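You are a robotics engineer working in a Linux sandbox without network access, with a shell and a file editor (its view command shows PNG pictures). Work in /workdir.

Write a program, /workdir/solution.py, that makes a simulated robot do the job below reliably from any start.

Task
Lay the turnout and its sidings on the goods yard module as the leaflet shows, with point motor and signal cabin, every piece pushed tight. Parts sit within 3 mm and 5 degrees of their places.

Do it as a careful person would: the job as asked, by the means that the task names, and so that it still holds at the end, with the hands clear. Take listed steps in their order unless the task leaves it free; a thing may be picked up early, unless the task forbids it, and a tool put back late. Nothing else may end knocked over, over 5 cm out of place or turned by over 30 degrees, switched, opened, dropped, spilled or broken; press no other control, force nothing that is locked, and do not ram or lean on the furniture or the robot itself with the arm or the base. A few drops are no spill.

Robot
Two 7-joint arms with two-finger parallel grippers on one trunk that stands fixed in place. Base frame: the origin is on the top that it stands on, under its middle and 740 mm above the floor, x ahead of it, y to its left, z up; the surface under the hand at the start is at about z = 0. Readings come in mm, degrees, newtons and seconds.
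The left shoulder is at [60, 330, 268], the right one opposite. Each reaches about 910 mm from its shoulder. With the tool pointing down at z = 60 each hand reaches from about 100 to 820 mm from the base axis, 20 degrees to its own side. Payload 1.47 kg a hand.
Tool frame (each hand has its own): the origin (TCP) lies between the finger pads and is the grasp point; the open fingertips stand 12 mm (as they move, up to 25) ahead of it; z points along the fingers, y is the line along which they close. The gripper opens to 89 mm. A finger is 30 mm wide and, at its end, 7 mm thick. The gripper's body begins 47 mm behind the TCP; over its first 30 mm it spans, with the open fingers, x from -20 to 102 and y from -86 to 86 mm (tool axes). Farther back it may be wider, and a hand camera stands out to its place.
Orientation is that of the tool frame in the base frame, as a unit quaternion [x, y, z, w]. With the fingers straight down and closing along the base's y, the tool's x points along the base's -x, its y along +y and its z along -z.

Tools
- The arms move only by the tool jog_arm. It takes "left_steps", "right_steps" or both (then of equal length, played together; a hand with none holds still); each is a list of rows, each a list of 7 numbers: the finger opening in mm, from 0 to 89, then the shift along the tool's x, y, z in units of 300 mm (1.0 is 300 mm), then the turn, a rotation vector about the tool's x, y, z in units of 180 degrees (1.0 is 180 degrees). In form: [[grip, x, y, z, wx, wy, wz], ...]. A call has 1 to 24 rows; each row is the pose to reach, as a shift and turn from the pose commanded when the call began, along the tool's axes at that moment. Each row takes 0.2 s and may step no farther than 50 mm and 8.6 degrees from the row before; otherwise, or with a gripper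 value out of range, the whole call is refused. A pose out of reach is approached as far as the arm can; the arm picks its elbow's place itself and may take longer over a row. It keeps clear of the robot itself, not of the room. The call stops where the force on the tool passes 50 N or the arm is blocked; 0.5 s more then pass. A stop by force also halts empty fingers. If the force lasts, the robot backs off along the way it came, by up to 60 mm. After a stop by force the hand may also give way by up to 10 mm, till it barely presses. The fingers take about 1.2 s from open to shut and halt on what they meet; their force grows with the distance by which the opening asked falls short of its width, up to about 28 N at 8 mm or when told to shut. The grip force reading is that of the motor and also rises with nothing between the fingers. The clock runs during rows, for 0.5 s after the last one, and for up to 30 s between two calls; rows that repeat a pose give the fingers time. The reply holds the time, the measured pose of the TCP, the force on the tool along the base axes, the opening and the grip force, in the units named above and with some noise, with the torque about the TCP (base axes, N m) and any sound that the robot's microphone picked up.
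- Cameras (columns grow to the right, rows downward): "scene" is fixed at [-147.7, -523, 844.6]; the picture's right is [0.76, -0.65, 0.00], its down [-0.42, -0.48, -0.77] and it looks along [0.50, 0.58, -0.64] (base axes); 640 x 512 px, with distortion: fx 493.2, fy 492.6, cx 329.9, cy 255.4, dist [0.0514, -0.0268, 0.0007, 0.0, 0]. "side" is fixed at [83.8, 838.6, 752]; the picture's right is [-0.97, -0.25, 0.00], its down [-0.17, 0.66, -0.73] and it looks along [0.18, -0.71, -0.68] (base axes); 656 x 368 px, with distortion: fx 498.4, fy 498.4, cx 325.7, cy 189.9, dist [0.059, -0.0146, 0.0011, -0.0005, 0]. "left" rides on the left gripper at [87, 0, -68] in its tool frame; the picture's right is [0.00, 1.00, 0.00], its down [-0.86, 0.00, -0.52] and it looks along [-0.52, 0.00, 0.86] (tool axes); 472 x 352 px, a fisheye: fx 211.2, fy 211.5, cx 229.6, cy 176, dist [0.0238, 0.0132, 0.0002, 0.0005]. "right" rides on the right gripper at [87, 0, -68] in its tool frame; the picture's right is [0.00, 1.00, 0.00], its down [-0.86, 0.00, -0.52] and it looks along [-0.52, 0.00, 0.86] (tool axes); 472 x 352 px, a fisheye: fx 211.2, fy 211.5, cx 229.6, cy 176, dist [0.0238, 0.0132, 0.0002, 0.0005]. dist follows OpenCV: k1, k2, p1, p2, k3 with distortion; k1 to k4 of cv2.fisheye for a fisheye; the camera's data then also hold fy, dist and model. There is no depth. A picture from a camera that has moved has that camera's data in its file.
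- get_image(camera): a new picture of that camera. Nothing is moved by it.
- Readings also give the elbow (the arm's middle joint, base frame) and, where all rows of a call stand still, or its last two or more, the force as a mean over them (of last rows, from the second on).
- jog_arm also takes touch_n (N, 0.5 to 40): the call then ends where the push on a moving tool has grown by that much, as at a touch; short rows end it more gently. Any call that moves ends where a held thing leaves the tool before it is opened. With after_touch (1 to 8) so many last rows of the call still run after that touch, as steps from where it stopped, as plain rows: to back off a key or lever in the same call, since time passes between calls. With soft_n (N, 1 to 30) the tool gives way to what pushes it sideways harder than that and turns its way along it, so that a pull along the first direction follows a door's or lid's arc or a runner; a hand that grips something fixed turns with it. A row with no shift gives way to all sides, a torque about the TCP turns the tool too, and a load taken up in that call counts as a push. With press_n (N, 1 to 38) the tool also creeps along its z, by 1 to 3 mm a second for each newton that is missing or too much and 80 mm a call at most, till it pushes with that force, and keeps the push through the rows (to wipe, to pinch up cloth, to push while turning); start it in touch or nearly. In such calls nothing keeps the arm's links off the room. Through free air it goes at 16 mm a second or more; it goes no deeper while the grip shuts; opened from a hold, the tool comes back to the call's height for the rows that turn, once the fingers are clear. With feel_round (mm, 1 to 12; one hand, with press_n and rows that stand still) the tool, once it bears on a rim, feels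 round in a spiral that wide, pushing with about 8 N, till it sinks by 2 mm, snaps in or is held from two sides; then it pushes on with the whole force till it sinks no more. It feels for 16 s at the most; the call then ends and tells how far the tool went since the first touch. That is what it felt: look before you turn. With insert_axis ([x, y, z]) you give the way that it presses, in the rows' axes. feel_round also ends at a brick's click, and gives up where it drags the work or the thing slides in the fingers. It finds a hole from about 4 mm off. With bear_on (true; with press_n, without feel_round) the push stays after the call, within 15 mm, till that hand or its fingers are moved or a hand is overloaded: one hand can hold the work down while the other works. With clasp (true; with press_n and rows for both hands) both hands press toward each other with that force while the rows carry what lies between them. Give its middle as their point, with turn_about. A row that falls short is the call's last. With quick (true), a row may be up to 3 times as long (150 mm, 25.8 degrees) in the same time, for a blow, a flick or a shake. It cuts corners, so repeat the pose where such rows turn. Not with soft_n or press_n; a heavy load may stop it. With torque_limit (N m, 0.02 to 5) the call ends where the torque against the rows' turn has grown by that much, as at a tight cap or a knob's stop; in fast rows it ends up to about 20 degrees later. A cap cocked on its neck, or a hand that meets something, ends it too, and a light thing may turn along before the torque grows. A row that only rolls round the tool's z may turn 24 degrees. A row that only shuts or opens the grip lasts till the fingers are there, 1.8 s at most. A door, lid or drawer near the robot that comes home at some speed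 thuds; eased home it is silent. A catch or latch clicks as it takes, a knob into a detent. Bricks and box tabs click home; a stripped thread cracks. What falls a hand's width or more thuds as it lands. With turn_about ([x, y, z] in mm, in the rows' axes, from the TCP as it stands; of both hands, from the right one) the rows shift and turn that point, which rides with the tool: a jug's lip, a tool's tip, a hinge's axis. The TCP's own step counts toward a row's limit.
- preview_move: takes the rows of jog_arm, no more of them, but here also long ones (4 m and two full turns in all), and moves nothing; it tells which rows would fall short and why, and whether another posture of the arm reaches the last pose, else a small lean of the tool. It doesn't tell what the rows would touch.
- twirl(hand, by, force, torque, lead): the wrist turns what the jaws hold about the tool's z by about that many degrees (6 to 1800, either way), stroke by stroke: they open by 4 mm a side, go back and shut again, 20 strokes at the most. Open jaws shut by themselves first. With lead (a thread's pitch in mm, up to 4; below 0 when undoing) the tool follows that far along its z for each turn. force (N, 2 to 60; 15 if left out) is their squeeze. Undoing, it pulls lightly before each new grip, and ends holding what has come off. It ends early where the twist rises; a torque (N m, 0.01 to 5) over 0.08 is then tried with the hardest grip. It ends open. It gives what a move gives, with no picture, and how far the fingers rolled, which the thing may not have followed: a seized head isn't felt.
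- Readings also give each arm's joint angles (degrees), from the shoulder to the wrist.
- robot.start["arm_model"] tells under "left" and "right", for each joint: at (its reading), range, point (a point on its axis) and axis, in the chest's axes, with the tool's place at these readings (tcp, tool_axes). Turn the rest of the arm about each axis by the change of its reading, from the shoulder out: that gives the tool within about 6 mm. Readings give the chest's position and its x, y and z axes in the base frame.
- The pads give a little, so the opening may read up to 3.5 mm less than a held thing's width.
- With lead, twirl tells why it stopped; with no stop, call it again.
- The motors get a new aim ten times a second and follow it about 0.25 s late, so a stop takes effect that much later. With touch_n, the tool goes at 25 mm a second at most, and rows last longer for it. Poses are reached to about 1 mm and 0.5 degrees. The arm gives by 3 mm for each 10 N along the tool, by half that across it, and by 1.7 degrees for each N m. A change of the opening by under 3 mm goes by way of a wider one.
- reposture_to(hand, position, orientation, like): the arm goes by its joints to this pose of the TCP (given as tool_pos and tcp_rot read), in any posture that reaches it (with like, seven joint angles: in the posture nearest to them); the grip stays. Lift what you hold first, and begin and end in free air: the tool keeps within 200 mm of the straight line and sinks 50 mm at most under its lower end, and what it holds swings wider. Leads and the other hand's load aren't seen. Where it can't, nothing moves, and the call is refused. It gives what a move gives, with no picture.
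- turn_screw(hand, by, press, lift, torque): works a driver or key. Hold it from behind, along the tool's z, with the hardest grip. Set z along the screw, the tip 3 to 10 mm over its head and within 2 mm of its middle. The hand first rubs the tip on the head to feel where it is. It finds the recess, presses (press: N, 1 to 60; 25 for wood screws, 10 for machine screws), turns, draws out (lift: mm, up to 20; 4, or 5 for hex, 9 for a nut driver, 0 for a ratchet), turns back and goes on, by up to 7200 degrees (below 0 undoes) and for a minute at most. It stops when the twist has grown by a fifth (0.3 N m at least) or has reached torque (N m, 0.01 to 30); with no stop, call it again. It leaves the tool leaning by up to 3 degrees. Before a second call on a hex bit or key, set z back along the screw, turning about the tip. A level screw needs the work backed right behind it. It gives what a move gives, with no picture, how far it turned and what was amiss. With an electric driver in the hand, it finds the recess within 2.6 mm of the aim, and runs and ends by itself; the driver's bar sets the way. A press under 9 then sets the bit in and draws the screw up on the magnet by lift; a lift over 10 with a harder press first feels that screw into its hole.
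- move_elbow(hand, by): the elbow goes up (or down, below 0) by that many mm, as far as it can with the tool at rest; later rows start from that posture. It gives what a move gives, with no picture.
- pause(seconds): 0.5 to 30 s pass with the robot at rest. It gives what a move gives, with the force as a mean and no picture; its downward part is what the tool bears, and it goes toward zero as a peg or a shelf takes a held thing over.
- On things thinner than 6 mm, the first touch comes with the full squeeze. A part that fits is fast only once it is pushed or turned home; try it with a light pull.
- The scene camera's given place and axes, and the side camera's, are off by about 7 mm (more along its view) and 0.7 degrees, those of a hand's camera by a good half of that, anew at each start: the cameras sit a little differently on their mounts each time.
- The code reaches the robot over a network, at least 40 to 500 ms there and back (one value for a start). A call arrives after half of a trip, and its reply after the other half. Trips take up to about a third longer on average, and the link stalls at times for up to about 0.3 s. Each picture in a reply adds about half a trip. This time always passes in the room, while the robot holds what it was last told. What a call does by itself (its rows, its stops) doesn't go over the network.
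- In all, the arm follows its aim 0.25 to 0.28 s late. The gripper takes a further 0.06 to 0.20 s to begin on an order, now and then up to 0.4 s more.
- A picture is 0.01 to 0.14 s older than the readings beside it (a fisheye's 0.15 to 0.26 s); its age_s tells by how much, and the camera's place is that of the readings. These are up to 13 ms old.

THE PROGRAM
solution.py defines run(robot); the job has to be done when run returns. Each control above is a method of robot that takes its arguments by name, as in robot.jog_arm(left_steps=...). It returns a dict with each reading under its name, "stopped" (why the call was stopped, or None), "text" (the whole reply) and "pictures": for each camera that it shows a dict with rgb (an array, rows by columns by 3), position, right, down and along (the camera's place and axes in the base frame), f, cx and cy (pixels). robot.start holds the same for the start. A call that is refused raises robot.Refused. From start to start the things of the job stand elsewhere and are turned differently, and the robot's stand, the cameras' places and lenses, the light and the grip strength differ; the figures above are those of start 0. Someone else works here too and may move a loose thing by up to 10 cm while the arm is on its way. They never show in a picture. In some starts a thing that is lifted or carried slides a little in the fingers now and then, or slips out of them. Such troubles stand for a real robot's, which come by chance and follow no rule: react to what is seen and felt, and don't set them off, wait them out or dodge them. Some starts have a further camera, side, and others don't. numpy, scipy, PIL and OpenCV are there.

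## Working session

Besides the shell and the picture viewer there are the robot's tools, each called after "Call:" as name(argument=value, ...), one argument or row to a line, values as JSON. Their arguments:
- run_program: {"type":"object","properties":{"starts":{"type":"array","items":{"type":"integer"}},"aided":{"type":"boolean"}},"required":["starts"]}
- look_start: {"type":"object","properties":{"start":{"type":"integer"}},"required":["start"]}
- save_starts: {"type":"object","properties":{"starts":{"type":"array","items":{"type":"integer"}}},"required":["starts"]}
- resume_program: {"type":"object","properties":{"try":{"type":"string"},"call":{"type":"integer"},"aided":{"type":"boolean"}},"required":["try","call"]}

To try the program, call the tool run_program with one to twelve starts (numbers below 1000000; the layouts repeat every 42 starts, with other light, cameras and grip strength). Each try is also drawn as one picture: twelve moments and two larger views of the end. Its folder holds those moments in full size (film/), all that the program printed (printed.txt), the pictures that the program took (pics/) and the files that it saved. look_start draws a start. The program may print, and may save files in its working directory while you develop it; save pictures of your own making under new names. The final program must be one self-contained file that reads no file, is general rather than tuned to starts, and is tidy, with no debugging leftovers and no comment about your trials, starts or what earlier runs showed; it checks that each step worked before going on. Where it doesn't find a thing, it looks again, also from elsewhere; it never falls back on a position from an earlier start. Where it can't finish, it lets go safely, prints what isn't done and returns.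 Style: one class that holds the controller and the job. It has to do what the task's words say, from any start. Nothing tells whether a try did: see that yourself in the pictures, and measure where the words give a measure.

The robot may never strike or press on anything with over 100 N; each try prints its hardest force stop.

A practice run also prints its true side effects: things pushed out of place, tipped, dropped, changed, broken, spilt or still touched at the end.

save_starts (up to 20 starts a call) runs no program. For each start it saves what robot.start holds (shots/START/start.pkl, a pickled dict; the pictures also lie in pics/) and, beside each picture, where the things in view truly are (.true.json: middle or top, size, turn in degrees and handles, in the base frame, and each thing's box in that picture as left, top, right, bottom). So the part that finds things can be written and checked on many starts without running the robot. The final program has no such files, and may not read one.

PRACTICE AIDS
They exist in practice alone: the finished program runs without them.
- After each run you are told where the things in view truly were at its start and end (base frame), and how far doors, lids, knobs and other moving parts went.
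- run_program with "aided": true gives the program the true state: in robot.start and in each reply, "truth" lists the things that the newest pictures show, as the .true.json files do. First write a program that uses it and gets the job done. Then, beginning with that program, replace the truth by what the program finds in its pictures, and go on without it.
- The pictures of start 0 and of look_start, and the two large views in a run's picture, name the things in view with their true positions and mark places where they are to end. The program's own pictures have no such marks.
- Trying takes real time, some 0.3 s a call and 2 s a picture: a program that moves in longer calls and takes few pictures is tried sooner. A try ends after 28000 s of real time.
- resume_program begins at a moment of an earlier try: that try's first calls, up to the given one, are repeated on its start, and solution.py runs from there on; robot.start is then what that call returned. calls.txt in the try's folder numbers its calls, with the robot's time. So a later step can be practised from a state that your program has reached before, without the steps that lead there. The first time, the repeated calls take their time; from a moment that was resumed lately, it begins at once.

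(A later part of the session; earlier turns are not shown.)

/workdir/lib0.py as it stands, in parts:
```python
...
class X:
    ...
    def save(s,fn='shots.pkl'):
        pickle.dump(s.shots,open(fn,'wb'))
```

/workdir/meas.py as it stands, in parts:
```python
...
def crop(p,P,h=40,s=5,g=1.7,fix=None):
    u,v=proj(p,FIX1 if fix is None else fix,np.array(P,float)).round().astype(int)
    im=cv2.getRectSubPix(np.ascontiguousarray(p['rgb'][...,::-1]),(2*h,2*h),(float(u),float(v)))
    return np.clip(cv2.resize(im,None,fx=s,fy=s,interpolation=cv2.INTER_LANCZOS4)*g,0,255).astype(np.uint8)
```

Call:
run_program(
  starts=[210,221,222,225,227,229],
)

```text
start 210: the program ran to its end; ended at 605 s after 341 calls; force stops 0; side effects: none; picture: runs/048_start210/film.png
truly, at the start (base frame, mm): feeder track section middle [220.0, 350.0, 10.0], turned 13.0 degrees; turnout section middle [342.0, 245.0, 9.0], turned -4.0 degrees; level crossing section middle [212.0, 241.0, 9.0], turned -29.0 degrees; red buffer stop middle [279.0, 68.0, 13.0], turned -21.0 degrees; curved track section middle [357.0, 11.0, 9.0], turned 10.0 degrees; concrete buffer stop middle [321.0, -154.0, 14.0], turned 13.0 degrees; point motor middle [169.0, 41.0, 9.0], turned 175.0 degrees; signal cabin middle [157.0, 371.0, 23.0], turned -145.0 degrees; viaduct leaflet middle [684.0, -457.0, 133.0], turned -90.0 degrees; pier footing middle [365.0, -337.0, 11.0], turned -93.0 degrees; pier footing middle [365.0, -274.0, 11.0], turned -91.0 degrees; pier cap middle [365.0, -399.0, 9.0], turned -87.0 degrees; swab tube middle [437.0, 591.0, 43.0], turned -90.0 degrees; oil bottle middle [437.0, 536.0, 36.0], turned -90.0 degrees; pier footing middle [365.0, -213.0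, 11.0], turned -91.0 degrees; rail cleaner bottle middle [437.0, 652.0, 48.0], turned -90.0 degrees
truly, at the end (base frame, mm): feeder track section middle [456.0, 379.0, 22.0], turned 0.0 degrees; turnout section middle [442.0, 228.0, 21.0], turned 0.0 degrees; level crossing section middle [455.0, 81.0, 21.0], turned 0.0 degrees; red buffer stop middle [455.0, 30.0, 25.0], turned 0.0 degrees; curved track section middle [419.0, 39.0, 21.0], turned 0.0 degrees; concrete buffer stop middle [411.0, -54.0, 26.0], turned 0.0 degrees; point motor middle [483.0, 328.0, 21.0], turned -90.0 degrees; signal cabin middle [408.0, 373.0, 35.0], turned -90.0 degrees; oil bottle middle [437.0, 536.0, 36.0], turned -90.0 degrees; goods yard leaflet middle [659.0, 104.0, 133.0], turned -92.0 degrees; swab tube middle [437.0, 591.0, 43.0], turned -90.0 degrees; rail cleaner bottle middle [437.0, 652.0, 48.0], turned -90.0 degrees; grey cleaning caddy middle [187.0, 615.0, 12.0], turned -90.0 degrees
The goods yard is laid.

start 221: the program ran to its end; ended at 590 s after 371 calls; force stops 0; side effects: none; picture: runs/048_start221/film.png
truly, at the start (base frame, mm): feeder track section middle [226.0, 324.0, 10.0], turned 8.0 degrees; turnout section middle [321.0, 280.0, 9.0], turned 6.0 degrees; level crossing section middle [220.0, 141.0, 9.0], turned -25.0 degrees; red buffer stop middle [261.0, -9.0, 13.0], turned -21.0 degrees; curved track section middle [339.0, -10.0, 9.0], turned 9.0 degrees; concrete buffer stop middle [191.0, -62.0, 14.0], turned 22.0 degrees; point motor middle [172.0, 226.0, 9.0], turned -169.0 degrees; signal cabin middle [87.0, 102.0, 23.0], turned -156.0 degrees; goods yard leaflet middle [610.0, 79.0, 133.0],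 turned -93.0 degrees; swab tube middle [437.0, 591.0, 43.0], turned -90.0 degrees; oil bottle middle [437.0, 536.0, 36.0], turned -90.0 degrees; rail cleaner bottle middle [437.0, 652.0, 48.0], turned -90.0 degrees; pier footing middle [365.0, -213.0, 11.0], turned -91.0 degrees; grey cleaning caddy middle [187.0, 615.0, 12.0], turned -90.0 degrees; stone abutment middle [250.0, -214.0, 31.0], turned 94.0 degrees; pier footing middle [365.0, -274.0, 11.0], turned -91.0 degrees
truly, at the end (base frame, mm): feeder track section middle [456.0, 379.0, 22.0], turned 0.0 degrees; turnout section middle [442.0, 228.0, 21.0], turned 0.0 degrees; level crossing section middle [456.0, 81.0, 21.0], turned 0.0 degrees; red buffer stop middle [456.0, 30.0, 25.0], turned 0.0 degrees; curved track section middle [420.0, 39.0, 21.0], turned 0.0 degrees; concrete buffer stop middle [412.0, -54.0, 26.0], turned 0.0 degrees; point motor middle [483.0, 328.0, 21.0], turned -90.0 degrees; signal cabin middle [408.0, 372.0, 35.0], turned -90.0 degrees; oil bottle middle [437.0, 536.0, 36.0], turned -90.0 degrees; goods yard leaflet middle [610.0, 79.0, 133.0], turned -93.0 degrees; swab tube middle [437.0, 591.0, 43.0], turned -90.0 degrees; rail cleaner bottle middle [437.0, 652.0, 48.0], turned -90.0 degrees; grey cleaning caddy middle [187.0, 615.0, 12.0], turned -90.0 degrees
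Looking again: the red buffer stop slipped out of the fingers.
The goods yard is laid.

start 222: the program ran to its end; ended at 798 s after 440 calls; force stops 0; side effects: none; picture: runs/048_start222/film.png
truly, at the start (base frame, mm): feeder track section middle [217.0, 415.0, 10.0], turned 11.0 degrees; turnout section middle [308.0, 313.0, 9.0], turned 1.0 degrees; level crossing section middle [248.0, 196.0, 9.0], turned 10.0 degrees; red buffer stop middle [274.0, 117.0, 13.0], turned -6.0 degrees; curved track section middle [312.0, -26.0, 9.0], turned -9.0 degrees; concrete buffer stop middle [193.0, -27.0, 14.0], turned -33.0 degrees; point motor middle [190.0, 47.0, 9.0], turned 63.0 degrees; signal cabin middle [178.0, 251.0, 23.0], turned 173.0 degrees; swab tube middle [437.0, 591.0, 43.0], turned -90.0 degrees; oil bottle middle [437.0, 536.0, 36.0], turned -90.0 degrees; rail cleaner bottle middle [437.0, 652.0, 48.0], turned -90.0 degrees; goods yard leaflet middle [659.0, 184.0, 133.0], turned -89.0 degrees; grey cleaning caddy middle [187.0, 615.0, 12.0], turned -90.0 degrees; pier footing middle [365.0, -213.0, 11.0], turned -91.0 degrees; stone abutment middle [250.0, -214.0, 31.0], turned 94.0 degrees; pier footing middle [365.0, -274.0, 11.0], turned -91.0 degrees
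truly, at the end (base frame, mm): feeder track section middle [456.0, 379.0, 22.0], turned 0.0 degrees; turnout section middle [442.0, 228.0, 21.0], turned 0.0 degrees; level crossing section middle [456.0, 81.0, 21.0], turned 0.0 degrees; red buffer stop middle [456.0, 30.0, 25.0], turned 0.0 degrees; curved track section middle [420.0, 39.0, 21.0], turned 0.0 degrees; concrete buffer stop middle [411.0, -54.0, 26.0], turned 0.0 degrees; point motor middle [483.0, 328.0, 21.0], turned -90.0 degrees; signal cabin middle [408.0, 372.0, 35.0], turned -90.0 degrees; goods yard leaflet middle [659.0, 184.0, 133.0], turned -89.0 degrees; oil bottle middle [437.0, 536.0, 36.0], turned -90.0 degrees; swab tube middle [437.0, 591.0, 43.0], turned -90.0 degrees; rail cleaner bottle middle [437.0, 652.0, 48.0], turned -90.0 degrees; grey cleaning caddy middle [187.0, 615.0, 12.0], turned -90.0 degrees
Looking again: the fingers did not close on the feeder as expected.
Looking again: found no way to the feeder.
Looking again: found no way to the feeder.
The goods yard is laid.

start 225: the program ran to its end; ended at 659 s after 368 calls; force stops 0; side effects: none; picture: runs/048_start225/film.png
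truly, at the start (base frame, mm): feeder track section middle [135.0, 497.0, 10.0], turned 39.0 degrees; turnout section middle [321.0, 489.0, 9.0], turned 8.0 degrees; level crossing section middle [205.0, 342.0, 9.0], turned 8.0 degrees; red buffer stop middle [248.0, 190.0, 13.0], turned -17.0 degrees; curved track section middle [316.0, 228.0, 9.0], turned 0.0 degrees; concrete buffer stop middle [274.0, 108.0, 14.0], turned 9.0 degrees; point motor middle [147.0, 261.0, 9.0], turned -173.0 degrees; signal cabin middle [217.0, 443.0, 23.0], turned 47.0 degrees; pier footing middle [365.0, -12.0, 11.0], turned -91.0 degrees; stone abutment middle [250.0, -14.0, 31.0], turned 94.0 degrees; pier footing middle [365.0, -74.0, 11.0], turned -91.0 degrees; girder span middle [297.0, -65.0, 8.0], turned -92.0 degrees; pier footing middle [365.0, -136.0, 11.0], turned -93.0 degrees; grey cleaning caddy middle [187.0, 815.0, 12.0], turned -90.0 degrees; pier cap middle [365.0, -199.0, 9.0], turned -87.0 degrees; girder span middle [297.0, -193.0, 8.0], turned -92.0 degrees
truly, at the end (base frame, mm): feeder track section middle [456.0, 579.0, 22.0], turned 0.0 degrees; turnout section middle [442.0, 428.0, 21.0], turned 0.0 degrees; level crossing section middle [456.0, 281.0, 21.0], turned 0.0 degrees; red buffer stop middle [456.0, 230.0, 25.0], turned 0.0 degrees; curved track section middle [420.0, 239.0, 21.0], turned 0.0 degrees; concrete buffer stop middle [412.0, 146.0, 26.0], turned 0.0 degrees; point motor middle [482.0, 528.0, 21.0], turned -90.0 degrees; signal cabin middle [408.0, 573.0, 35.0], turned -90.0 degrees; oil bottle middle [437.0, 736.0, 36.0], turned -90.0 degrees; swab tube middle [437.0, 791.0, 43.0], turned -90.0 degrees; rail cleaner bottle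 middle [437.0, 852.0, 48.0], turned -90.0 degrees; goods yard leaflet middle [649.0, 401.0, 133.0], turned -96.0 degrees; grey cleaning caddy middle [187.0, 815.0, 12.0], turned -90.0 degrees; red polishing cloth middle [477.0, 1021.0, 21.0]
Looking again: the concrete buffer stop is not where it was.
The goods yard is laid.

start 227: the program ran to its end; ended at 582 s after 369 calls; force stops 0; side effects: none; picture: runs/048_start227/film.png
truly, at the start (base frame, mm): feeder track section middle [235.0, 683.0, 10.0], turned 27.0 degrees; turnout section middle [325.0, 575.0, 9.0], turned -6.0 degrees; level crossing section middle [237.0, 439.0, 9.0], turned -12.0 degrees; red buffer stop middle [207.0, 342.0, 13.0], turned 5.0 degrees; curved track section middle [329.0, 319.0, 9.0], turned 24.0 degrees; concrete buffer stop middle [237.0, 228.0, 14.0], turned 36.0 degrees; point motor middle [129.0, 494.0, 9.0], turned -50.0 degrees; signal cabin middle [121.0, 640.0, 23.0], turned 69.0 degrees; pier footing middle [365.0, 26.0, 11.0], turned -91.0 degrees; pier footing middle [365.0, 87.0, 11.0], turned -91.0 degrees; pier footing middle [365.0, -37.0, 11.0], turned -93.0 degrees; pier cap middle [365.0, -99.0, 9.0], turned -87.0 degrees; girder span middle [297.0, 35.0, 8.0], turned -92.0 degrees; stone abutment middle [250.0, 86.0, 31.0], turned 94.0 degrees; girder span middle [297.0, -94.0, 8.0], turned -93.0 degrees; viaduct leaflet middle [684.0, -157.0, 133.0], turned -90.0 degrees
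truly, at the end (base frame, mm): feeder track section middle [456.0, 679.0, 22.0], turned 0.0 degrees; turnout section middle [442.0, 528.0, 21.0], turned 0.0 degrees; level crossing section middle [455.0, 381.0, 21.0], turned 0.0 degrees; red buffer stop middle [455.0, 330.0, 25.0], turned 0.0 degrees; curved track section middle [420.0, 339.0, 21.0], turned 0.0 degrees; concrete buffer stop middle [411.0, 246.0, 26.0], turned 0.0 degrees; point motor middle [483.0, 628.0, 21.0], turned -90.0 degrees; signal cabin middle [408.0, 673.0, 35.0], turned -90.0 degrees; oil bottle middle [437.0, 836.0, 36.0], turned -90.0 degrees; swab tube middle [437.0, 891.0, 43.0], turned -90.0 degrees; rail cleaner bottle middle [437.0, 952.0, 48.0], turned -90.0 degrees; goods yard leaflet middle [675.0, 529.0, 133.0], turned -89.0 degrees; grey cleaning caddy middle [187.0, 915.0, 12.0], turned -90.0 degrees; red polishing cloth middle [478.0, 1120.0, 21.0]
Looking again: the fingers did not close on the point motor as expected.
The goods yard is laid.

start 229: the program ran to its end; ended at 672 s after 355 calls; force stops 0; side effects: none; picture: runs/048_start229/film.png
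truly, at the start (base frame, mm): feeder track section middle [137.0, 597.0, 10.0], turned -3.0 degrees; turnout section middle [327.0, 592.0, 9.0], turned 4.0 degrees; level crossing section middle [265.0, 446.0, 9.0], turned 3.0 degrees; red buffer stop middle [295.0, 353.0, 13.0], turned -24.0 degrees; curved track section middle [358.0, 337.0, 9.0], turned 0.0 degrees; concrete buffer stop middle [191.0, 236.0, 14.0], turned -25.0 degrees; point motor middle [187.0, 306.0, 9.0], turned 39.0 degrees; signal cabin middle [195.0, 530.0, 23.0], turned 95.0 degrees; pier footing middle [365.0, 26.0, 11.0], turned -91.0 degrees; pier footing middle [365.0, 87.0, 11.0], turned -91.0 degrees; pier footing middle [365.0, -37.0, 11.0], turned -93.0 degrees; girder span middle [297.0, 35.0, 8.0], turned -92.0 degrees; pier cap middle [365.0, -99.0, 9.0], turned -87.0 degrees; stone abutment middle [250.0, 86.0, 31.0], turned 94.0 degrees; girder span middle [297.0, -94.0, 8.0], turned -93.0 degrees; viaduct leaflet middle [684.0, -157.0, 133.0], turned -90.0 degrees
truly, at the end (base frame, mm): feeder track section middle [456.0, 679.0, 22.0], turned 0.0 degrees; turnout section middle [442.0, 528.0, 21.0], turned 0.0 degrees; level crossing section middle [456.0, 381.0, 21.0], turned 0.0 degrees; red buffer stop middle [456.0, 330.0, 25.0], turned 0.0 degrees; curved track section middle [420.0, 339.0, 21.0], turned 0.0 degrees; concrete buffer stop middle [412.0, 246.0, 26.0], turned 0.0 degrees; point motor middle [483.0, 628.0, 21.0], turned -90.0 degrees; signal cabin middle [408.0, 672.0, 35.0], turned -90.0 degrees; oil bottle middle [437.0, 836.0, 36.0], turned -90.0 degrees; swab tube middle [437.0, 891.0, 43.0], turned -90.0 degrees; rail cleaner bottle middle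 [437.0, 952.0, 48.0], turned -90.0 degrees; goods yard leaflet middle [627.0, 474.0, 133.0], turned -93.0 degrees; grey cleaning caddy middle [187.0, 915.0, 12.0], turned -90.0 degrees; red polishing cloth middle [478.0, 1120.0, 21.0]
Looking again: the fingers did not close on the turnout as expected.
The goods yard is laid.
```

Call:
run_program(
  starts=[230,231,233,234,236,238],
)

```text
start 230: the program ran to its end; ended at 728 s after 470 calls; force stops 0; side effects: none; picture: runs/049_start230/film.png
truly, at the start (base frame, mm): feeder track section middle [196.0, 576.0, 10.0], turned 20.0 degrees; turnout section middle [309.0, 486.0, 9.0], turned 1.0 degrees; level crossing section middle [242.0, 359.0, 9.0], turned 23.0 degrees; red buffer stop middle [201.0, 268.0, 13.0], turned -23.0 degrees; curved track section middle [340.0, 178.0, 9.0], turned -10.0 degrees; concrete buffer stop middle [159.0, 177.0, 14.0], turned -13.0 degrees; point motor middle [144.0, 435.0, 9.0], turned -80.0 degrees; signal cabin middle [118.0, 555.0, 23.0], turned -12.0 degrees; pier footing middle [365.0, -12.0, 11.0], turned -91.0 degrees; pier footing middle [365.0, -74.0, 11.0], turned -91.0 degrees; stone abutment middle [250.0, -14.0, 31.0], turned 94.0 degrees; girder span middle [297.0, -65.0, 8.0], turned -92.0 degrees; pier footing middle [365.0, -136.0, 11.0], turned -93.0 degrees; grey cleaning caddy middle [187.0, 815.0, 12.0], turned -90.0 degrees; pier cap middle [365.0, -199.0, 9.0], turned -87.0 degrees; girder span middle [297.0, -193.0, 8.0], turned -92.0 degrees
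truly, at the end (base frame, mm): feeder track section middle [456.0, 579.0, 22.0], turned 0.0 degrees; turnout section middle [442.0, 428.0, 21.0], turned 0.0 degrees; level crossing section middle [456.0, 281.0, 21.0], turned 0.0 degrees; red buffer stop middle [456.0, 230.0, 25.0], turned 0.0 degrees; curved track section middle [420.0, 239.0, 21.0], turned 0.0 degrees; concrete buffer stop middle [411.0, 146.0, 26.0], turned 0.0 degrees; point motor middle [482.0, 528.0, 21.0], turned -90.0 degrees; signal cabin middle [408.0, 573.0, 35.0], turned -90.0 degrees; oil bottle middle [437.0, 736.0, 36.0], turned -90.0 degrees; swab tube middle [437.0, 791.0, 43.0], turned -90.0 degrees; rail cleaner bottle middle [437.0, 852.0, 48.0], turned -90.0 degrees; goods yard leaflet middle [642.0, 436.0, 133.0], turned -87.0 degrees; grey cleaning caddy middle [187.0, 815.0, 12.0], turned -90.0 degrees; red polishing cloth middle [477.0, 1021.0, 21.0]
Looking again: the feeder is not where it was.
Looking again: the curve slipped out of the fingers.
Looking again: the signal cabin did not snap into its place.
The goods yard is laid.

start 231: the program ran to its end; ended at 577 s after 352 calls; force stops 0; side effects: none; picture: runs/049_start231/film.png
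truly, at the start (base frame, mm): feeder track section middle [247.0, 621.0, 10.0], turned -8.0 degrees; turnout section middle [321.0, 491.0, 9.0], turned -9.0 degrees; level crossing section middle [223.0, 325.0, 9.0], turned -10.0 degrees; red buffer stop middle [232.0, 218.0, 13.0], turned 24.0 degrees; curved track section middle [331.0, 260.0, 9.0], turned 11.0 degrees; concrete buffer stop middle [346.0, 131.0, 14.0], turned -32.0 degrees; point motor middle [171.0, 558.0, 9.0], turned 24.0 degrees; signal cabin middle [168.0, 399.0, 23.0], turned -43.0 degrees; pier footing middle [365.0, -12.0, 11.0], turned -91.0 degrees; pier footing middle [365.0, -74.0, 11.0], turned -91.0 degrees; pier footing middle [365.0, -136.0, 11.0], turned -93.0 degrees; girder span middle [297.0, -65.0, 8.0], turned -92.0 degrees; stone abutment middle [250.0, -14.0, 31.0], turned 94.0 degrees; pier cap middle [365.0, -199.0, 9.0], turned -87.0 degrees; grey cleaning caddy middle [187.0, 815.0, 12.0], turned -90.0 degrees; girder span middle [297.0, -193.0, 8.0], turned -92.0 degrees
truly, at the end (base frame, mm): feeder track section middle [456.0, 579.0, 22.0], turned 0.0 degrees; turnout section middle [442.0, 428.0, 21.0], turned 0.0 degrees; level crossing section middle [456.0, 281.0, 21.0], turned 0.0 degrees; red buffer stop middle [456.0, 230.0, 25.0], turned 0.0 degrees; curved track section middle [420.0, 239.0, 21.0], turned 0.0 degrees; concrete buffer stop middle [411.0, 146.0, 26.0], turned 0.0 degrees; point motor middle [482.0, 528.0, 21.0], turned -90.0 degrees; signal cabin middle [408.0, 573.0, 35.0], turned -90.0 degrees; oil bottle middle [437.0, 736.0, 36.0], turned -90.0 degrees; swab tube middle [437.0, 791.0, 43.0], turned -90.0 degrees; rail cleaner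 bottle middle [437.0, 852.0, 48.0], turned -90.0 degrees; grey cleaning caddy middle [187.0, 815.0, 12.0], turned -90.0 degrees; goods yard leaflet middle [649.0, 269.0, 133.0], turned -96.0 degrees; red polishing cloth middle [477.0, 1021.0, 21.0]
Looking again: the fingers did not close on the turnout as expected.
The goods yard is laid.

start 233: the program ran to its end; ended at 675 s after 386 calls; force stops 0; side effects: none; picture: runs/049_start233/film.png
truly, at the start (base frame, mm): feeder track section middle [164.0, 341.0, 10.0], turned 26.0 degrees; turnout section middle [328.0, 287.0, 9.0], turned 10.0 degrees; level crossing section middle [244.0, 171.0, 9.0], turned 2.0 degrees; red buffer stop middle [249.0, -19.0, 13.0], turned 15.0 degrees; curved track section middle [339.0, 48.0, 9.0], turned -10.0 degrees; concrete buffer stop middle [316.0, -82.0, 14.0], turned -33.0 degrees; point motor middle [192.0, 240.0, 9.0], turned 177.0 degrees; signal cabin middle [183.0, 39.0, 23.0], turned 104.0 degrees; goods yard leaflet middle [642.0, 64.0, 133.0], turned -83.0 degrees; swab tube middle [437.0, 591.0, 43.0], turned -90.0 degrees; oil bottle middle [437.0, 536.0, 36.0], turned -90.0 degrees; rail cleaner bottle middle [437.0, 652.0, 48.0], turned -90.0 degrees; pier footing middle [365.0, -212.0, 11.0], turned -91.0 degrees; grey cleaning caddy middle [187.0, 615.0, 12.0], turned -90.0 degrees; stone abutment middle [250.0, -214.0, 31.0], turned 94.0 degrees; pier footing middle [365.0, -274.0, 11.0], turned -91.0 degrees
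truly, at the end (base frame, mm): feeder track section middle [456.0, 379.0, 22.0], turned 0.0 degrees; turnout section middle [442.0, 228.0, 21.0], turned 0.0 degrees; level crossing section middle [456.0, 81.0, 21.0], turned 0.0 degrees; red buffer stop middle [456.0, 30.0, 25.0], turned 0.0 degrees; curved track section middle [420.0, 39.0, 21.0], turned 0.0 degrees; concrete buffer stop middle [412.0, -54.0, 26.0], turned 0.0 degrees; point motor middle [483.0, 328.0, 21.0], turned -90.0 degrees; signal cabin middle [408.0, 373.0, 35.0], turned -90.0 degrees; oil bottle middle [437.0, 536.0, 36.0], turned -90.0 degrees; swab tube middle [437.0, 591.0, 43.0], turned -90.0 degrees; rail cleaner bottle middle [437.0, 652.0, 48.0], turned -90.0 degrees; grey cleaning caddy middle [187.0, 615.0, 12.0], turned -90.0 degrees; red polishing cloth middle [478.0, 821.0, 21.0]; goods yard leaflet middle [642.0, 64.0, 133.0], turned -83.0 degrees
Looking again: a part has been moved.
The goods yard is laid.

start 234: the program ran to its end; ended at 544 s after 316 calls; force stops 0; side effects: none; picture: runs/049_start234/film.png
truly, at the start (base frame, mm): feeder track section middle [233.0, 373.0, 10.0], turned 27.0 degrees; turnout section middle [313.0, 322.0, 9.0], turned 0.0 degrees; level crossing section middle [231.0, 286.0, 9.0], turned -7.0 degrees; red buffer stop middle [220.0, 178.0, 13.0], turned 8.0 degrees; curved track section middle [336.0, 99.0, 9.0], turned 27.0 degrees; concrete buffer stop middle [316.0, -32.0, 14.0], turned -13.0 degrees; point motor middle [177.0, 91.0, 9.0], turned 152.0 degrees; signal cabin middle [198.0, 485.0, 23.0], turned 117.0 degrees; oil bottle middle [437.0, 586.0, 36.0], turned -90.0 degrees; swab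 tube middle [437.0, 641.0, 43.0], turned -90.0 degrees; goods yard leaflet middle [662.0, 263.0, 133.0], turned -90.0 degrees; rail cleaner bottle middle [437.0, 702.0, 48.0], turned -90.0 degrees; pier footing middle [365.0, -163.0, 11.0], turned -91.0 degrees; stone abutment middle [250.0, -164.0, 31.0], turned 94.0 degrees; pier footing middle [365.0, -224.0, 11.0], turned -91.0 degrees; girder span middle [297.0, -215.0, 8.0], turned -92.0 degrees
truly, at the end (base frame, mm): feeder track section middle [456.0, 429.0, 22.0], turned 0.0 degrees; turnout section middle [442.0, 278.0, 21.0], turned 0.0 degrees; level crossing section middle [456.0, 131.0, 21.0], turned 0.0 degrees; red buffer stop middle [456.0, 80.0, 25.0], turned 0.0 degrees; curved track section middle [420.0, 89.0, 21.0], turned 0.0 degrees; concrete buffer stop middle [412.0, -4.0, 26.0], turned 0.0 degrees; point motor middle [483.0, 378.0, 21.0], turned -90.0 degrees; signal cabin middle [408.0, 422.0, 35.0], turned -90.0 degrees; oil bottle middle [437.0, 586.0, 36.0], turned -90.0 degrees; swab tube middle [437.0, 641.0, 43.0], turned -90.0 degrees; rail cleaner bottle middle [437.0, 702.0, 48.0], turned -90.0 degrees; goods yard leaflet middle [662.0, 263.0, 133.0], turned -90.0 degrees; grey cleaning caddy middle [187.0, 665.0, 12.0], turned -90.0 degrees; red polishing cloth middle [478.0, 870.0, 21.0]
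The goods yard is laid.

start 236: the program ran to its end; ended at 539 s after 350 calls; force stops 0; side effects: none; picture: runs/049_start236/film.png
truly, at the start (base frame, mm): feeder track section middle [163.0, 489.0, 10.0], turned 16.0 degrees; turnout section middle [303.0, 374.0, 9.0], turned 0.0 degrees; level crossing section middle [349.0, 203.0, 9.0], turned 23.0 degrees; red buffer stop middle [221.0, 164.0, 13.0], turned -3.0 degrees; curved track section middle [330.0, 74.0, 9.0], turned 22.0 degrees; concrete buffer stop middle [204.0, 35.0, 14.0], turned 33.0 degrees; point motor middle [216.0, 404.0, 9.0], turned 142.0 degrees; signal cabin middle [149.0, 170.0, 23.0], turned 48.0 degrees; goods yard leaflet middle [649.0, 211.0, 133.0], turned -97.0 degrees; pier footing middle [365.0, -113.0, 11.0], turned -91.0 degrees; oil bottle middle [437.0, 636.0, 36.0], turned -90.0 degrees; pier footing middle [365.0, -174.0, 11.0], turned -91.0 degrees; stone abutment middle [250.0, -114.0, 31.0], turned 94.0 degrees; swab tube middle [437.0, 691.0, 43.0], turned -90.0 degrees; girder span middle [297.0, -165.0, 8.0], turned -92.0 degrees; pier footing middle [365.0, -237.0, 11.0], turned -93.0 degrees
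truly, at the end (base frame, mm): feeder track section middle [456.0, 479.0, 22.0], turned 0.0 degrees; turnout section middle [442.0, 328.0, 21.0], turned 0.0 degrees; level crossing section middle [456.0, 181.0, 21.0], turned 0.0 degrees; red buffer stop middle [456.0, 130.0, 25.0], turned 0.0 degrees; curved track section middle [420.0, 139.0, 21.0], turned 0.0 degrees; concrete buffer stop middle [412.0, 46.0, 26.0], turned 0.0 degrees; point motor middle [483.0, 428.0, 21.0], turned -90.0 degrees; signal cabin middle [408.0, 472.0, 35.0], turned -90.0 degrees; oil bottle middle [437.0, 636.0, 36.0], turned -90.0 degrees; goods yard leaflet middle [649.0, 211.0, 133.0], turned -97.0 degrees; swab tube middle [437.0, 691.0, 43.0], turned -90.0 degrees; rail cleaner bottle middle [437.0, 752.0, 48.0], turned -90.0 degrees; grey cleaning caddy middle [187.0, 715.0, 12.0], turned -90.0 degrees
Looking again: the fingers did not close on the level crossing as expected.
The goods yard is laid.

start 238: the program ran to its end; ended at 542 s after 334 calls; force stops 0; side effects: none; picture: runs/049_start238/film.png
truly, at the start (base frame, mm): feeder track section middle [129.0, 610.0, 10.0], turned 1.0 degrees; turnout section middle [326.0, 571.0, 9.0], turned 9.0 degrees; level crossing section middle [203.0, 437.0, 9.0], turned -10.0 degrees; red buffer stop middle [262.0, 263.0, 13.0], turned -9.0 degrees; curved track section middle [346.0, 330.0, 9.0], turned -4.0 degrees; concrete buffer stop middle [175.0, 283.0, 14.0], turned 18.0 degrees; point motor middle [188.0, 624.0, 9.0], turned -46.0 degrees; signal cabin middle [174.0, 517.0, 23.0], turned 164.0 degrees; pier footing middle [365.0, 26.0, 11.0], turned -91.0 degrees; pier footing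 middle [365.0, -36.0, 11.0], turned -93.0 degrees; pier footing middle [365.0, 88.0, 11.0], turned -91.0 degrees; pier cap middle [365.0, -99.0, 9.0], turned -87.0 degrees; girder span middle [297.0, 35.0, 8.0], turned -92.0 degrees; viaduct leaflet middle [684.0, -157.0, 133.0], turned -90.0 degrees; girder span middle [297.0, -93.0, 8.0], turned -92.0 degrees; stone abutment middle [250.0, 86.0, 31.0], turned 94.0 degrees
truly, at the end (base frame, mm): feeder track section middle [456.0, 679.0, 22.0], turned 0.0 degrees; turnout section middle [442.0, 528.0, 21.0], turned 0.0 degrees; level crossing section middle [456.0, 381.0, 21.0], turned 0.0 degrees; red buffer stop middle [456.0, 330.0, 25.0], turned 0.0 degrees; curved track section middle [420.0, 339.0, 21.0], turned 0.0 degrees; concrete buffer stop middle [412.0, 246.0, 26.0], turned 0.0 degrees; point motor middle [482.0, 628.0, 21.0], turned -90.0 degrees; signal cabin middle [408.0, 673.0, 35.0], turned -90.0 degrees; goods yard leaflet middle [638.0, 459.0, 133.0], turned -81.0 degrees; oil bottle middle [437.0, 836.0, 36.0], turned -90.0 degrees; swab tube middle [437.0, 891.0, 43.0], turned -90.0 degrees; rail cleaner bottle middle [437.0, 952.0, 48.0], turned -90.0 degrees; grey cleaning caddy middle [187.0, 915.0, 12.0], turned -90.0 degrees
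The goods yard is laid.
```

Call:
run_program(
  starts=[420029,420018,420022,420005,420016,420027],
)

```text
start 420029: the program ran to its end; ended at 589 s after 375 calls; force stops 0; side effects: none; picture: runs/050_start420029/film.png
truly, at the start (base frame, mm): feeder track section middle [264.0, 391.0, 10.0], turned -15.0 degrees; turnout section middle [330.0, 323.0, 9.0], turned 1.0 degrees; level crossing section middle [218.0, 162.0, 9.0], turned -20.0 degrees; red buffer stop middle [258.0, -9.0, 13.0], turned 10.0 degrees; curved track section middle [348.0, 73.0, 9.0], turned -7.0 degrees; concrete buffer stop middle [235.0, -96.0, 14.0], turned -10.0 degrees; point motor middle [263.0, 293.0, 9.0], turned -58.0 degrees; signal cabin middle [183.0, 239.0, 23.0], turned 97.0 degrees; oil bottle middle [437.0, 536.0, 36.0], turned -90.0 degrees; swab tube middle [437.0, 591.0, 43.0], turned -90.0 degrees; rail cleaner bottle middle [437.0, 652.0, 48.0], turned -90.0 degrees; goods yard leaflet middle [645.0, 186.0, 133.0], turned -93.0 degrees; grey cleaning caddy middle [187.0, 615.0, 12.0], turned -90.0 degrees; pier footing middle [365.0, -212.0, 11.0], turned -91.0 degrees; stone abutment middle [250.0, -214.0, 31.0], turned 94.0 degrees; red polishing cloth middle [478.0, 821.0, 21.0]
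truly, at the end (base frame, mm): feeder track section middle [456.0, 379.0, 22.0], turned 0.0 degrees; turnout section middle [442.0, 228.0, 21.0], turned 0.0 degrees; level crossing section middle [456.0, 81.0, 21.0], turned 0.0 degrees; red buffer stop middle [455.0, 30.0, 25.0], turned 0.0 degrees; curved track section middle [420.0, 39.0, 21.0], turned 0.0 degrees; concrete buffer stop middle [411.0, -54.0, 26.0], turned 0.0 degrees; point motor middle [483.0, 328.0, 21.0], turned -90.0 degrees; signal cabin middle [408.0, 373.0, 35.0], turned -90.0 degrees; oil bottle middle [437.0, 536.0, 36.0], turned -90.0 degrees; swab tube middle [437.0, 591.0, 43.0], turned -90.0 degrees; rail cleaner bottle middle [437.0, 652.0, 48.0], turned -90.0 degrees; goods yard leaflet middle [645.0, 186.0, 133.0], turned -93.0 degrees; grey cleaning caddy middle [187.0, 615.0, 12.0], turned -90.0 degrees; red polishing cloth middle [478.0, 821.0, 21.0]
Looking again: the turnout did not snap into its place.
The goods yard is laid.

start 420018: the program ran to its end; ended at 576 s after 330 calls; force stops 0; side effects: none; picture: runs/050_start420018/film.png
truly, at the start (base frame, mm): feeder track section middle [191.0, 317.0, 10.0], turned -7.0 degrees; turnout section middle [330.0, 336.0, 9.0], turned 6.0 degrees; level crossing section middle [206.0, 195.0, 9.0], turned 10.0 degrees; red buffer stop middle [245.0, 66.0, 13.0], turned 40.0 degrees; curved track section middle [350.0, 25.0, 9.0], turned 0.0 degrees; concrete buffer stop middle [299.0, -115.0, 14.0], turned 32.0 degrees; point motor middle [332.0, 155.0, 9.0], turned 4.0 degrees; signal cabin middle [137.0, 64.0, 23.0], turned -105.0 degrees; oil bottle middle [437.0, 536.0, 36.0], turned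 -90.0 degrees; swab tube middle [437.0, 591.0, 43.0], turned -90.0 degrees; rail cleaner bottle middle [437.0, 652.0, 48.0], turned -90.0 degrees; goods yard leaflet middle [653.0, 203.0, 133.0], turned -95.0 degrees; pier footing middle [365.0, -212.0, 11.0], turned -91.0 degrees; grey cleaning caddy middle [187.0, 615.0, 12.0], turned -90.0 degrees; stone abutment middle [250.0, -214.0, 31.0], turned 94.0 degrees; pier footing middle [365.0, -274.0, 11.0], turned -91.0 degrees
truly, at the end (base frame, mm): feeder track section middle [456.0, 379.0, 22.0], turned 0.0 degrees; turnout section middle [442.0, 228.0, 21.0], turned 0.0 degrees; level crossing section middle [456.0, 81.0, 21.0], turned 0.0 degrees; red buffer stop middle [456.0, 30.0, 25.0], turned 0.0 degrees; curved track section middle [420.0, 39.0, 21.0], turned 0.0 degrees; concrete buffer stop middle [412.0, -54.0, 26.0], turned 0.0 degrees; point motor middle [483.0, 328.0, 21.0], turned -90.0 degrees; signal cabin middle [408.0, 373.0, 35.0], turned -90.0 degrees; oil bottle middle [437.0, 536.0, 36.0], turned -90.0 degrees; swab tube middle [437.0, 591.0, 43.0], turned -90.0 degrees; rail cleaner bottle middle [437.0, 652.0, 48.0], turned -90.0 degrees; goods yard leaflet middle [653.0, 203.0, 133.0], turned -95.0 degrees; grey cleaning caddy middle [187.0, 615.0, 12.0], turned -90.0 degrees; red polishing cloth middle [478.0, 821.0, 21.0]
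The goods yard is laid.

start 420022: the program ran to its end; ended at 667 s after 372 calls; force stops 0; side effects: none; picture: runs/050_start420022/film.png
truly, at the start (base frame, mm): feeder track section middle [208.0, 248.0, 10.0], turned -22.0 degrees; turnout section middle [294.0, 225.0, 9.0], turned 4.0 degrees; level crossing section middle [197.0, 136.0, 9.0], turned 6.0 degrees; red buffer stop middle [121.0, 100.0, 13.0], turned 35.0 degrees; curved track section middle [272.0, -4.0, 9.0], turned 9.0 degrees; concrete buffer stop middle [274.0, -133.0, 14.0], turned 21.0 degrees; point motor middle [102.0, 230.0, 9.0], turned 105.0 degrees; signal cabin middle [120.0, -36.0, 23.0], turned 55.0 degrees; goods yard leaflet middle [577.0, 110.0, 133.0], turned -89.0 degrees; swab tube middle [387.0, 541.0, 43.0], turned -90.0 degrees; oil bottle middle [387.0, 486.0, 36.0], turned -90.0 degrees; rail cleaner bottle middle [387.0, 602.0, 48.0], turned -90.0 degrees; grey cleaning caddy middle [137.0, 565.0, 12.0], turned -90.0 degrees; pier footing middle [315.0, -263.0, 11.0], turned -91.0 degrees
truly, at the end (base frame, mm): feeder track section middle [406.0, 329.0, 22.0], turned 0.0 degrees; turnout section middle [392.0, 178.0, 21.0], turned 0.0 degrees; level crossing section middle [406.0, 31.0, 21.0], turned 0.0 degrees; red buffer stop middle [406.0, -20.0, 25.0], turned 0.0 degrees; curved track section middle [370.0, -11.0, 21.0], turned 0.0 degrees; concrete buffer stop middle [361.0, -104.0, 26.0], turned 0.0 degrees; point motor middle [433.0, 278.0, 21.0], turned -90.0 degrees; signal cabin middle [358.0, 323.0, 35.0], turned -90.0 degrees; oil bottle middle [387.0, 486.0, 36.0], turned -90.0 degrees; swab tube middle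 [387.0, 541.0, 43.0], turned -90.0 degrees; rail cleaner bottle middle [387.0, 602.0, 48.0], turned -90.0 degrees; goods yard leaflet middle [577.0, 110.0, 133.0], turned -89.0 degrees; grey cleaning caddy middle [137.0, 565.0, 12.0], turned -90.0 degrees; red polishing cloth middle [428.0, 770.0, 21.0]
Looking again: the turnout slipped out of the fingers.
The goods yard is laid.

start 420005: the program ran to its end; ended at 629 s after 356 calls; force stops 0; side effects: none; picture: runs/050_start420005/film.png
truly, at the start (base frame, mm): feeder track section middle [137.0, 635.0, 10.0], turned -9.0 degrees; turnout section middle [325.0, 585.0, 9.0], turned -5.0 degrees; level crossing section middle [247.0, 442.0, 9.0], turned 25.0 degrees; red buffer stop middle [238.0, 342.0, 13.0], turned -29.0 degrees; curved track section middle [322.0, 317.0, 9.0], turned 21.0 degrees; concrete buffer stop middle [185.0, 264.0, 14.0], turned -35.0 degrees; point motor middle [207.0, 622.0, 9.0], turned -61.0 degrees; signal cabin middle [213.0, 529.0, 23.0], turned 12.0 degrees; pier footing middle [365.0, 87.0, 11.0], turned -91.0 degrees; pier footing middle [365.0, 26.0, 11.0], turned -91.0 degrees; pier footing middle [365.0, -37.0, 11.0], turned -93.0 degrees; girder span middle [297.0, 35.0, 8.0], turned -92.0 degrees; stone abutment middle [250.0, 86.0, 31.0], turned 94.0 degrees; pier cap middle [365.0, -99.0, 9.0], turned -87.0 degrees; girder span middle [297.0, -94.0, 8.0], turned -93.0 degrees; viaduct leaflet middle [684.0, -157.0, 133.0], turned -90.0 degrees
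truly, at the end (base frame, mm): feeder track section middle [456.0, 679.0, 22.0], turned 0.0 degrees; turnout section middle [442.0, 528.0, 21.0], turned 0.0 degrees; level crossing section middle [456.0, 381.0, 21.0], turned 0.0 degrees; red buffer stop middle [456.0, 330.0, 25.0], turned 0.0 degrees; curved track section middle [420.0, 339.0, 21.0], turned 0.0 degrees; concrete buffer stop middle [411.0, 246.0, 26.0], turned 0.0 degrees; point motor middle [483.0, 628.0, 21.0], turned -90.0 degrees; signal cabin middle [408.0, 672.0, 35.0], turned -90.0 degrees; oil bottle middle [437.0, 836.0, 36.0], turned -90.0 degrees; swab tube middle [437.0, 891.0, 43.0], turned -90.0 degrees; rail cleaner bottle middle [437.0, 952.0, 48.0], turned -90.0 degrees; grey cleaning caddy middle [187.0, 915.0, 12.0], turned -90.0 degrees; red polishing cloth middle [478.0, 1120.0, 21.0]; goods yard leaflet middle [641.0, 354.0, 133.0], turned -90.0 degrees
Looking again: the concrete buffer stop slipped out of the fingers.
The goods yard is laid.

start 420016: the program ran to its end; ended at 510 s after 311 calls; force stops 0; side effects: none; picture: runs/050_start420016/film.png
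truly, at the start (base frame, mm): feeder track section middle [132.0, 631.0, 10.0], turned -20.0 degrees; turnout section middle [336.0, 580.0, 9.0], turned -7.0 degrees; level crossing section middle [233.0, 436.0, 9.0], turned -29.0 degrees; red buffer stop middle [202.0, 359.0, 13.0], turned -8.0 degrees; curved track section middle [313.0, 363.0, 9.0], turned -13.0 degrees; concrete buffer stop middle [189.0, 265.0, 14.0], turned -15.0 degrees; point motor middle [158.0, 488.0, 9.0], turned -147.0 degrees; signal cabin middle [233.0, 612.0, 23.0], turned 53.0 degrees; viaduct leaflet middle [684.0, -157.0, 133.0], turned -90.0 degrees; pier footing middle [365.0, 26.0, 11.0], turned -91.0 degrees; pier footing middle [365.0, 88.0, 11.0], turned -91.0 degrees; pier footing middle [365.0, -36.0, 11.0], turned -93.0 degrees; pier cap middle [365.0, -99.0, 9.0], turned -87.0 degrees; girder span middle [297.0, 35.0, 8.0], turned -92.0 degrees; grey cleaning caddy middle [187.0, 915.0, 12.0], turned -90.0 degrees; girder span middle [297.0, -93.0, 8.0], turned -92.0 degrees
truly, at the end (base frame, mm): feeder track section middle [456.0, 679.0, 22.0], turned 0.0 degrees; turnout section middle [442.0, 528.0, 21.0], turned 0.0 degrees; level crossing section middle [455.0, 381.0, 21.0], turned 0.0 degrees; curved track section middle [420.0, 339.0, 21.0], turned 0.0 degrees; concrete buffer stop middle [411.0, 246.0, 26.0], turned 0.0 degrees; point motor middle [482.0, 628.0, 21.0], turned -90.0 degrees; signal cabin middle [408.0, 673.0, 35.0], turned -90.0 degrees; oil bottle middle [437.0, 836.0, 36.0], turned -90.0 degrees; swab tube middle [437.0, 891.0, 43.0], turned -90.0 degrees; rail cleaner bottle middle [437.0, 952.0, 48.0], turned -90.0 degrees; grey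 cleaning caddy middle [187.0, 915.0, 12.0], turned -90.0 degrees; goods yard leaflet middle [651.0, 449.0, 133.0], turned -98.0 degrees; red polishing cloth middle [477.0, 1121.0, 21.0]
The goods yard is laid.

start 420027: the program ran to its end; ended at 583 s after 335 calls; force stops 0; side effects: none; picture: runs/050_start420027/film.png
truly, at the start (base frame, mm): feeder track section middle [234.0, 422.0, 10.0], turned 24.0 degrees; turnout section middle [336.0, 437.0, 9.0], turned 5.0 degrees; level crossing section middle [210.0, 255.0, 9.0], turned -16.0 degrees; red buffer stop middle [262.0, 124.0, 13.0], turned -16.0 degrees; curved track section middle [340.0, 183.0, 9.0], turned 4.0 degrees; concrete buffer stop middle [253.0, 8.0, 14.0], turned 5.0 degrees; point motor middle [181.0, 526.0, 9.0], turned -152.0 degrees; signal cabin middle [205.0, 324.0, 23.0], turned -177.0 degrees; pier footing middle [365.0, -113.0, 11.0], turned -91.0 degrees; goods yard leaflet middle [639.0, 229.0, 133.0], turned -83.0 degrees; pier footing middle [365.0, -174.0, 11.0], turned -91.0 degrees; stone abutment middle [250.0, -114.0, 31.0], turned 94.0 degrees; grey cleaning caddy middle [187.0, 715.0, 12.0], turned -90.0 degrees; girder span middle [297.0, -165.0, 8.0], turned -92.0 degrees; pier footing middle [365.0, -237.0, 11.0], turned -93.0 degrees; swab tube middle [437.0, 691.0, 43.0], turned -90.0 degrees
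truly, at the end (base frame, mm): feeder track section middle [456.0, 479.0, 22.0], turned 0.0 degrees; turnout section middle [442.0, 328.0, 21.0], turned 0.0 degrees; level crossing section middle [456.0, 181.0, 21.0], turned 0.0 degrees; red buffer stop middle [456.0, 130.0, 25.0], turned 0.0 degrees; curved track section middle [420.0, 139.0, 21.0], turned 0.0 degrees; concrete buffer stop middle [412.0, 46.0, 26.0], turned 0.0 degrees; point motor middle [483.0, 428.0, 21.0], turned -90.0 degrees; signal cabin middle [408.0, 472.0, 35.0], turned -90.0 degrees; goods yard leaflet middle [639.0, 229.0, 133.0], turned -83.0 degrees; oil bottle middle [437.0, 636.0, 36.0], turned -90.0 degrees; swab tube middle [437.0, 691.0, 43.0], turned -90.0 degrees; rail cleaner bottle middle [437.0, 752.0, 48.0], turned -90.0 degrees; grey cleaning caddy middle [187.0, 715.0, 12.0], turned -90.0 degrees
The goods yard is laid.
```

```bash
cd /workdir && md5sum solution.py runs/047_start79/solution.py runs/050_start420027/solution.py; grep -nE "\bopen\(|pickle|np\.load|imread|imwrite|truth|^import|^from|^class |^def run" solution.py; grep -n "print(" solution.py; grep -niE "#.*(start [0-9]|trial|earlier run|debug|todo)" solution.py; python -m pyflakes solution.py 2>&1 | head -3
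```

```text
21c95fcfa6ec261ea73c5e3b637513bd  solution.py
21c95fcfa6ec261ea73c5e3b637513bd  runs/047_start79/solution.py
21c95fcfa6ec261ea73c5e3b637513bd  runs/050_start420027/solution.py
8:import itertools
9:from types import SimpleNamespace
11:import cv2
12:import numpy as np
13:from scipy.optimize import least_squares
14:from scipy.spatial import cKDTree
15:from scipy.spatial.transform import Rotation
103:class Trouble(Exception):
171:class YardBuilder:
1390:def run(robot):
1337:                print(f'Looking again: {trouble}.')
1352:                    print(f'Passing on: {trouble}.')
1383:            print(f'Giving up: {trouble}.')
1387:        print(f'Not done: {", ".join(missing)}.' if missing else 'The goods yard is laid.')
python3.13: No module named pyflakes
```

```bash
cd /workdir && python - <<'E'
from PIL import Image
import glob
r='runs/050_start420016'
fs=sorted(glob.glob(r+'/pics/*_left.png'))[-8:]
print(fs[:4])
W=Image.new('RGB',(1600,1100))
for i,f in enumerate(fs[:2]):
    W.paste(Image.open(f).crop((110,30,350,210)).resize((800,600),Image.LANCZOS),(800*i,0))
W.paste(Image.open(r+'/film.png').crop((0,600,1280,1000)).resize((1600,500)),(0,600))
W.save('chk420016.png')
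E
```

```text
['runs/050_start420016/pics/328_left.png', 'runs/050_start420016/pics/331_left.png', 'runs/050_start420016/pics/334_left.png', 'runs/050_start420016/pics/338_left.png']
```

View /workdir/chk420016.png

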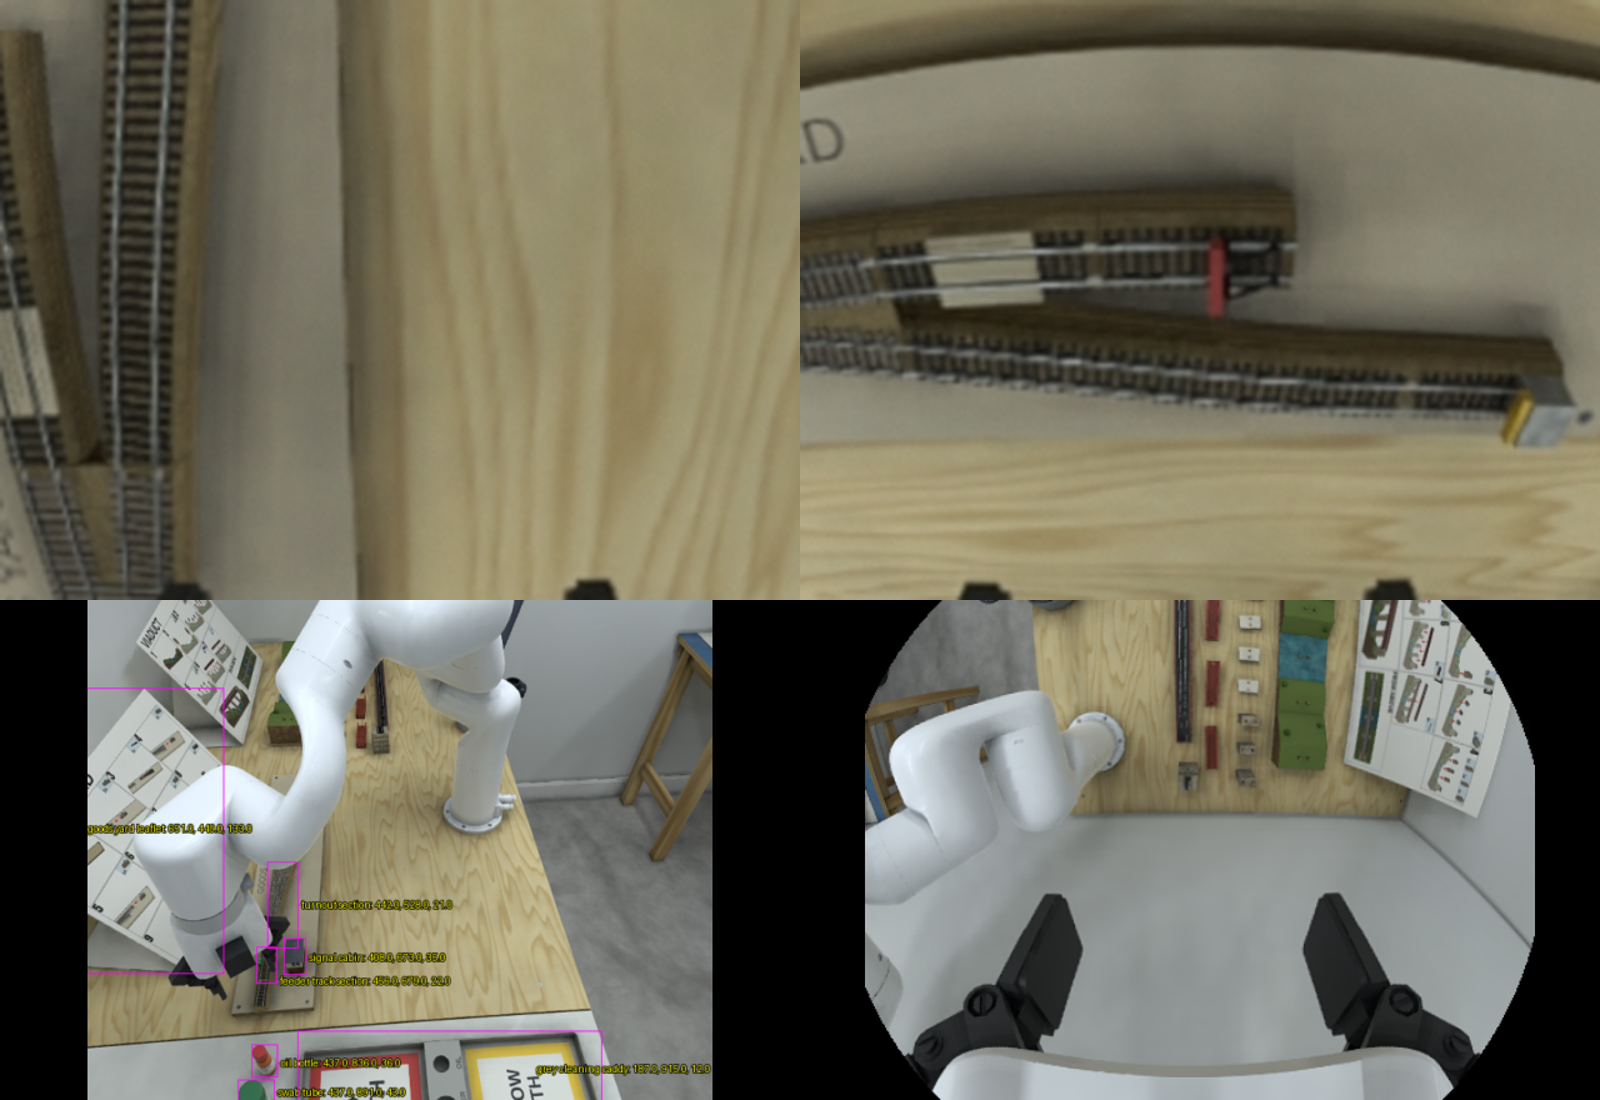

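Call:
save_starts(
  starts=[420016],
)

```text
shots/420016: start.pkl, pics/000_scene.true.json, pics/000_right.true.json, pics/000_left.true.json, pics/000_side.true.json
```

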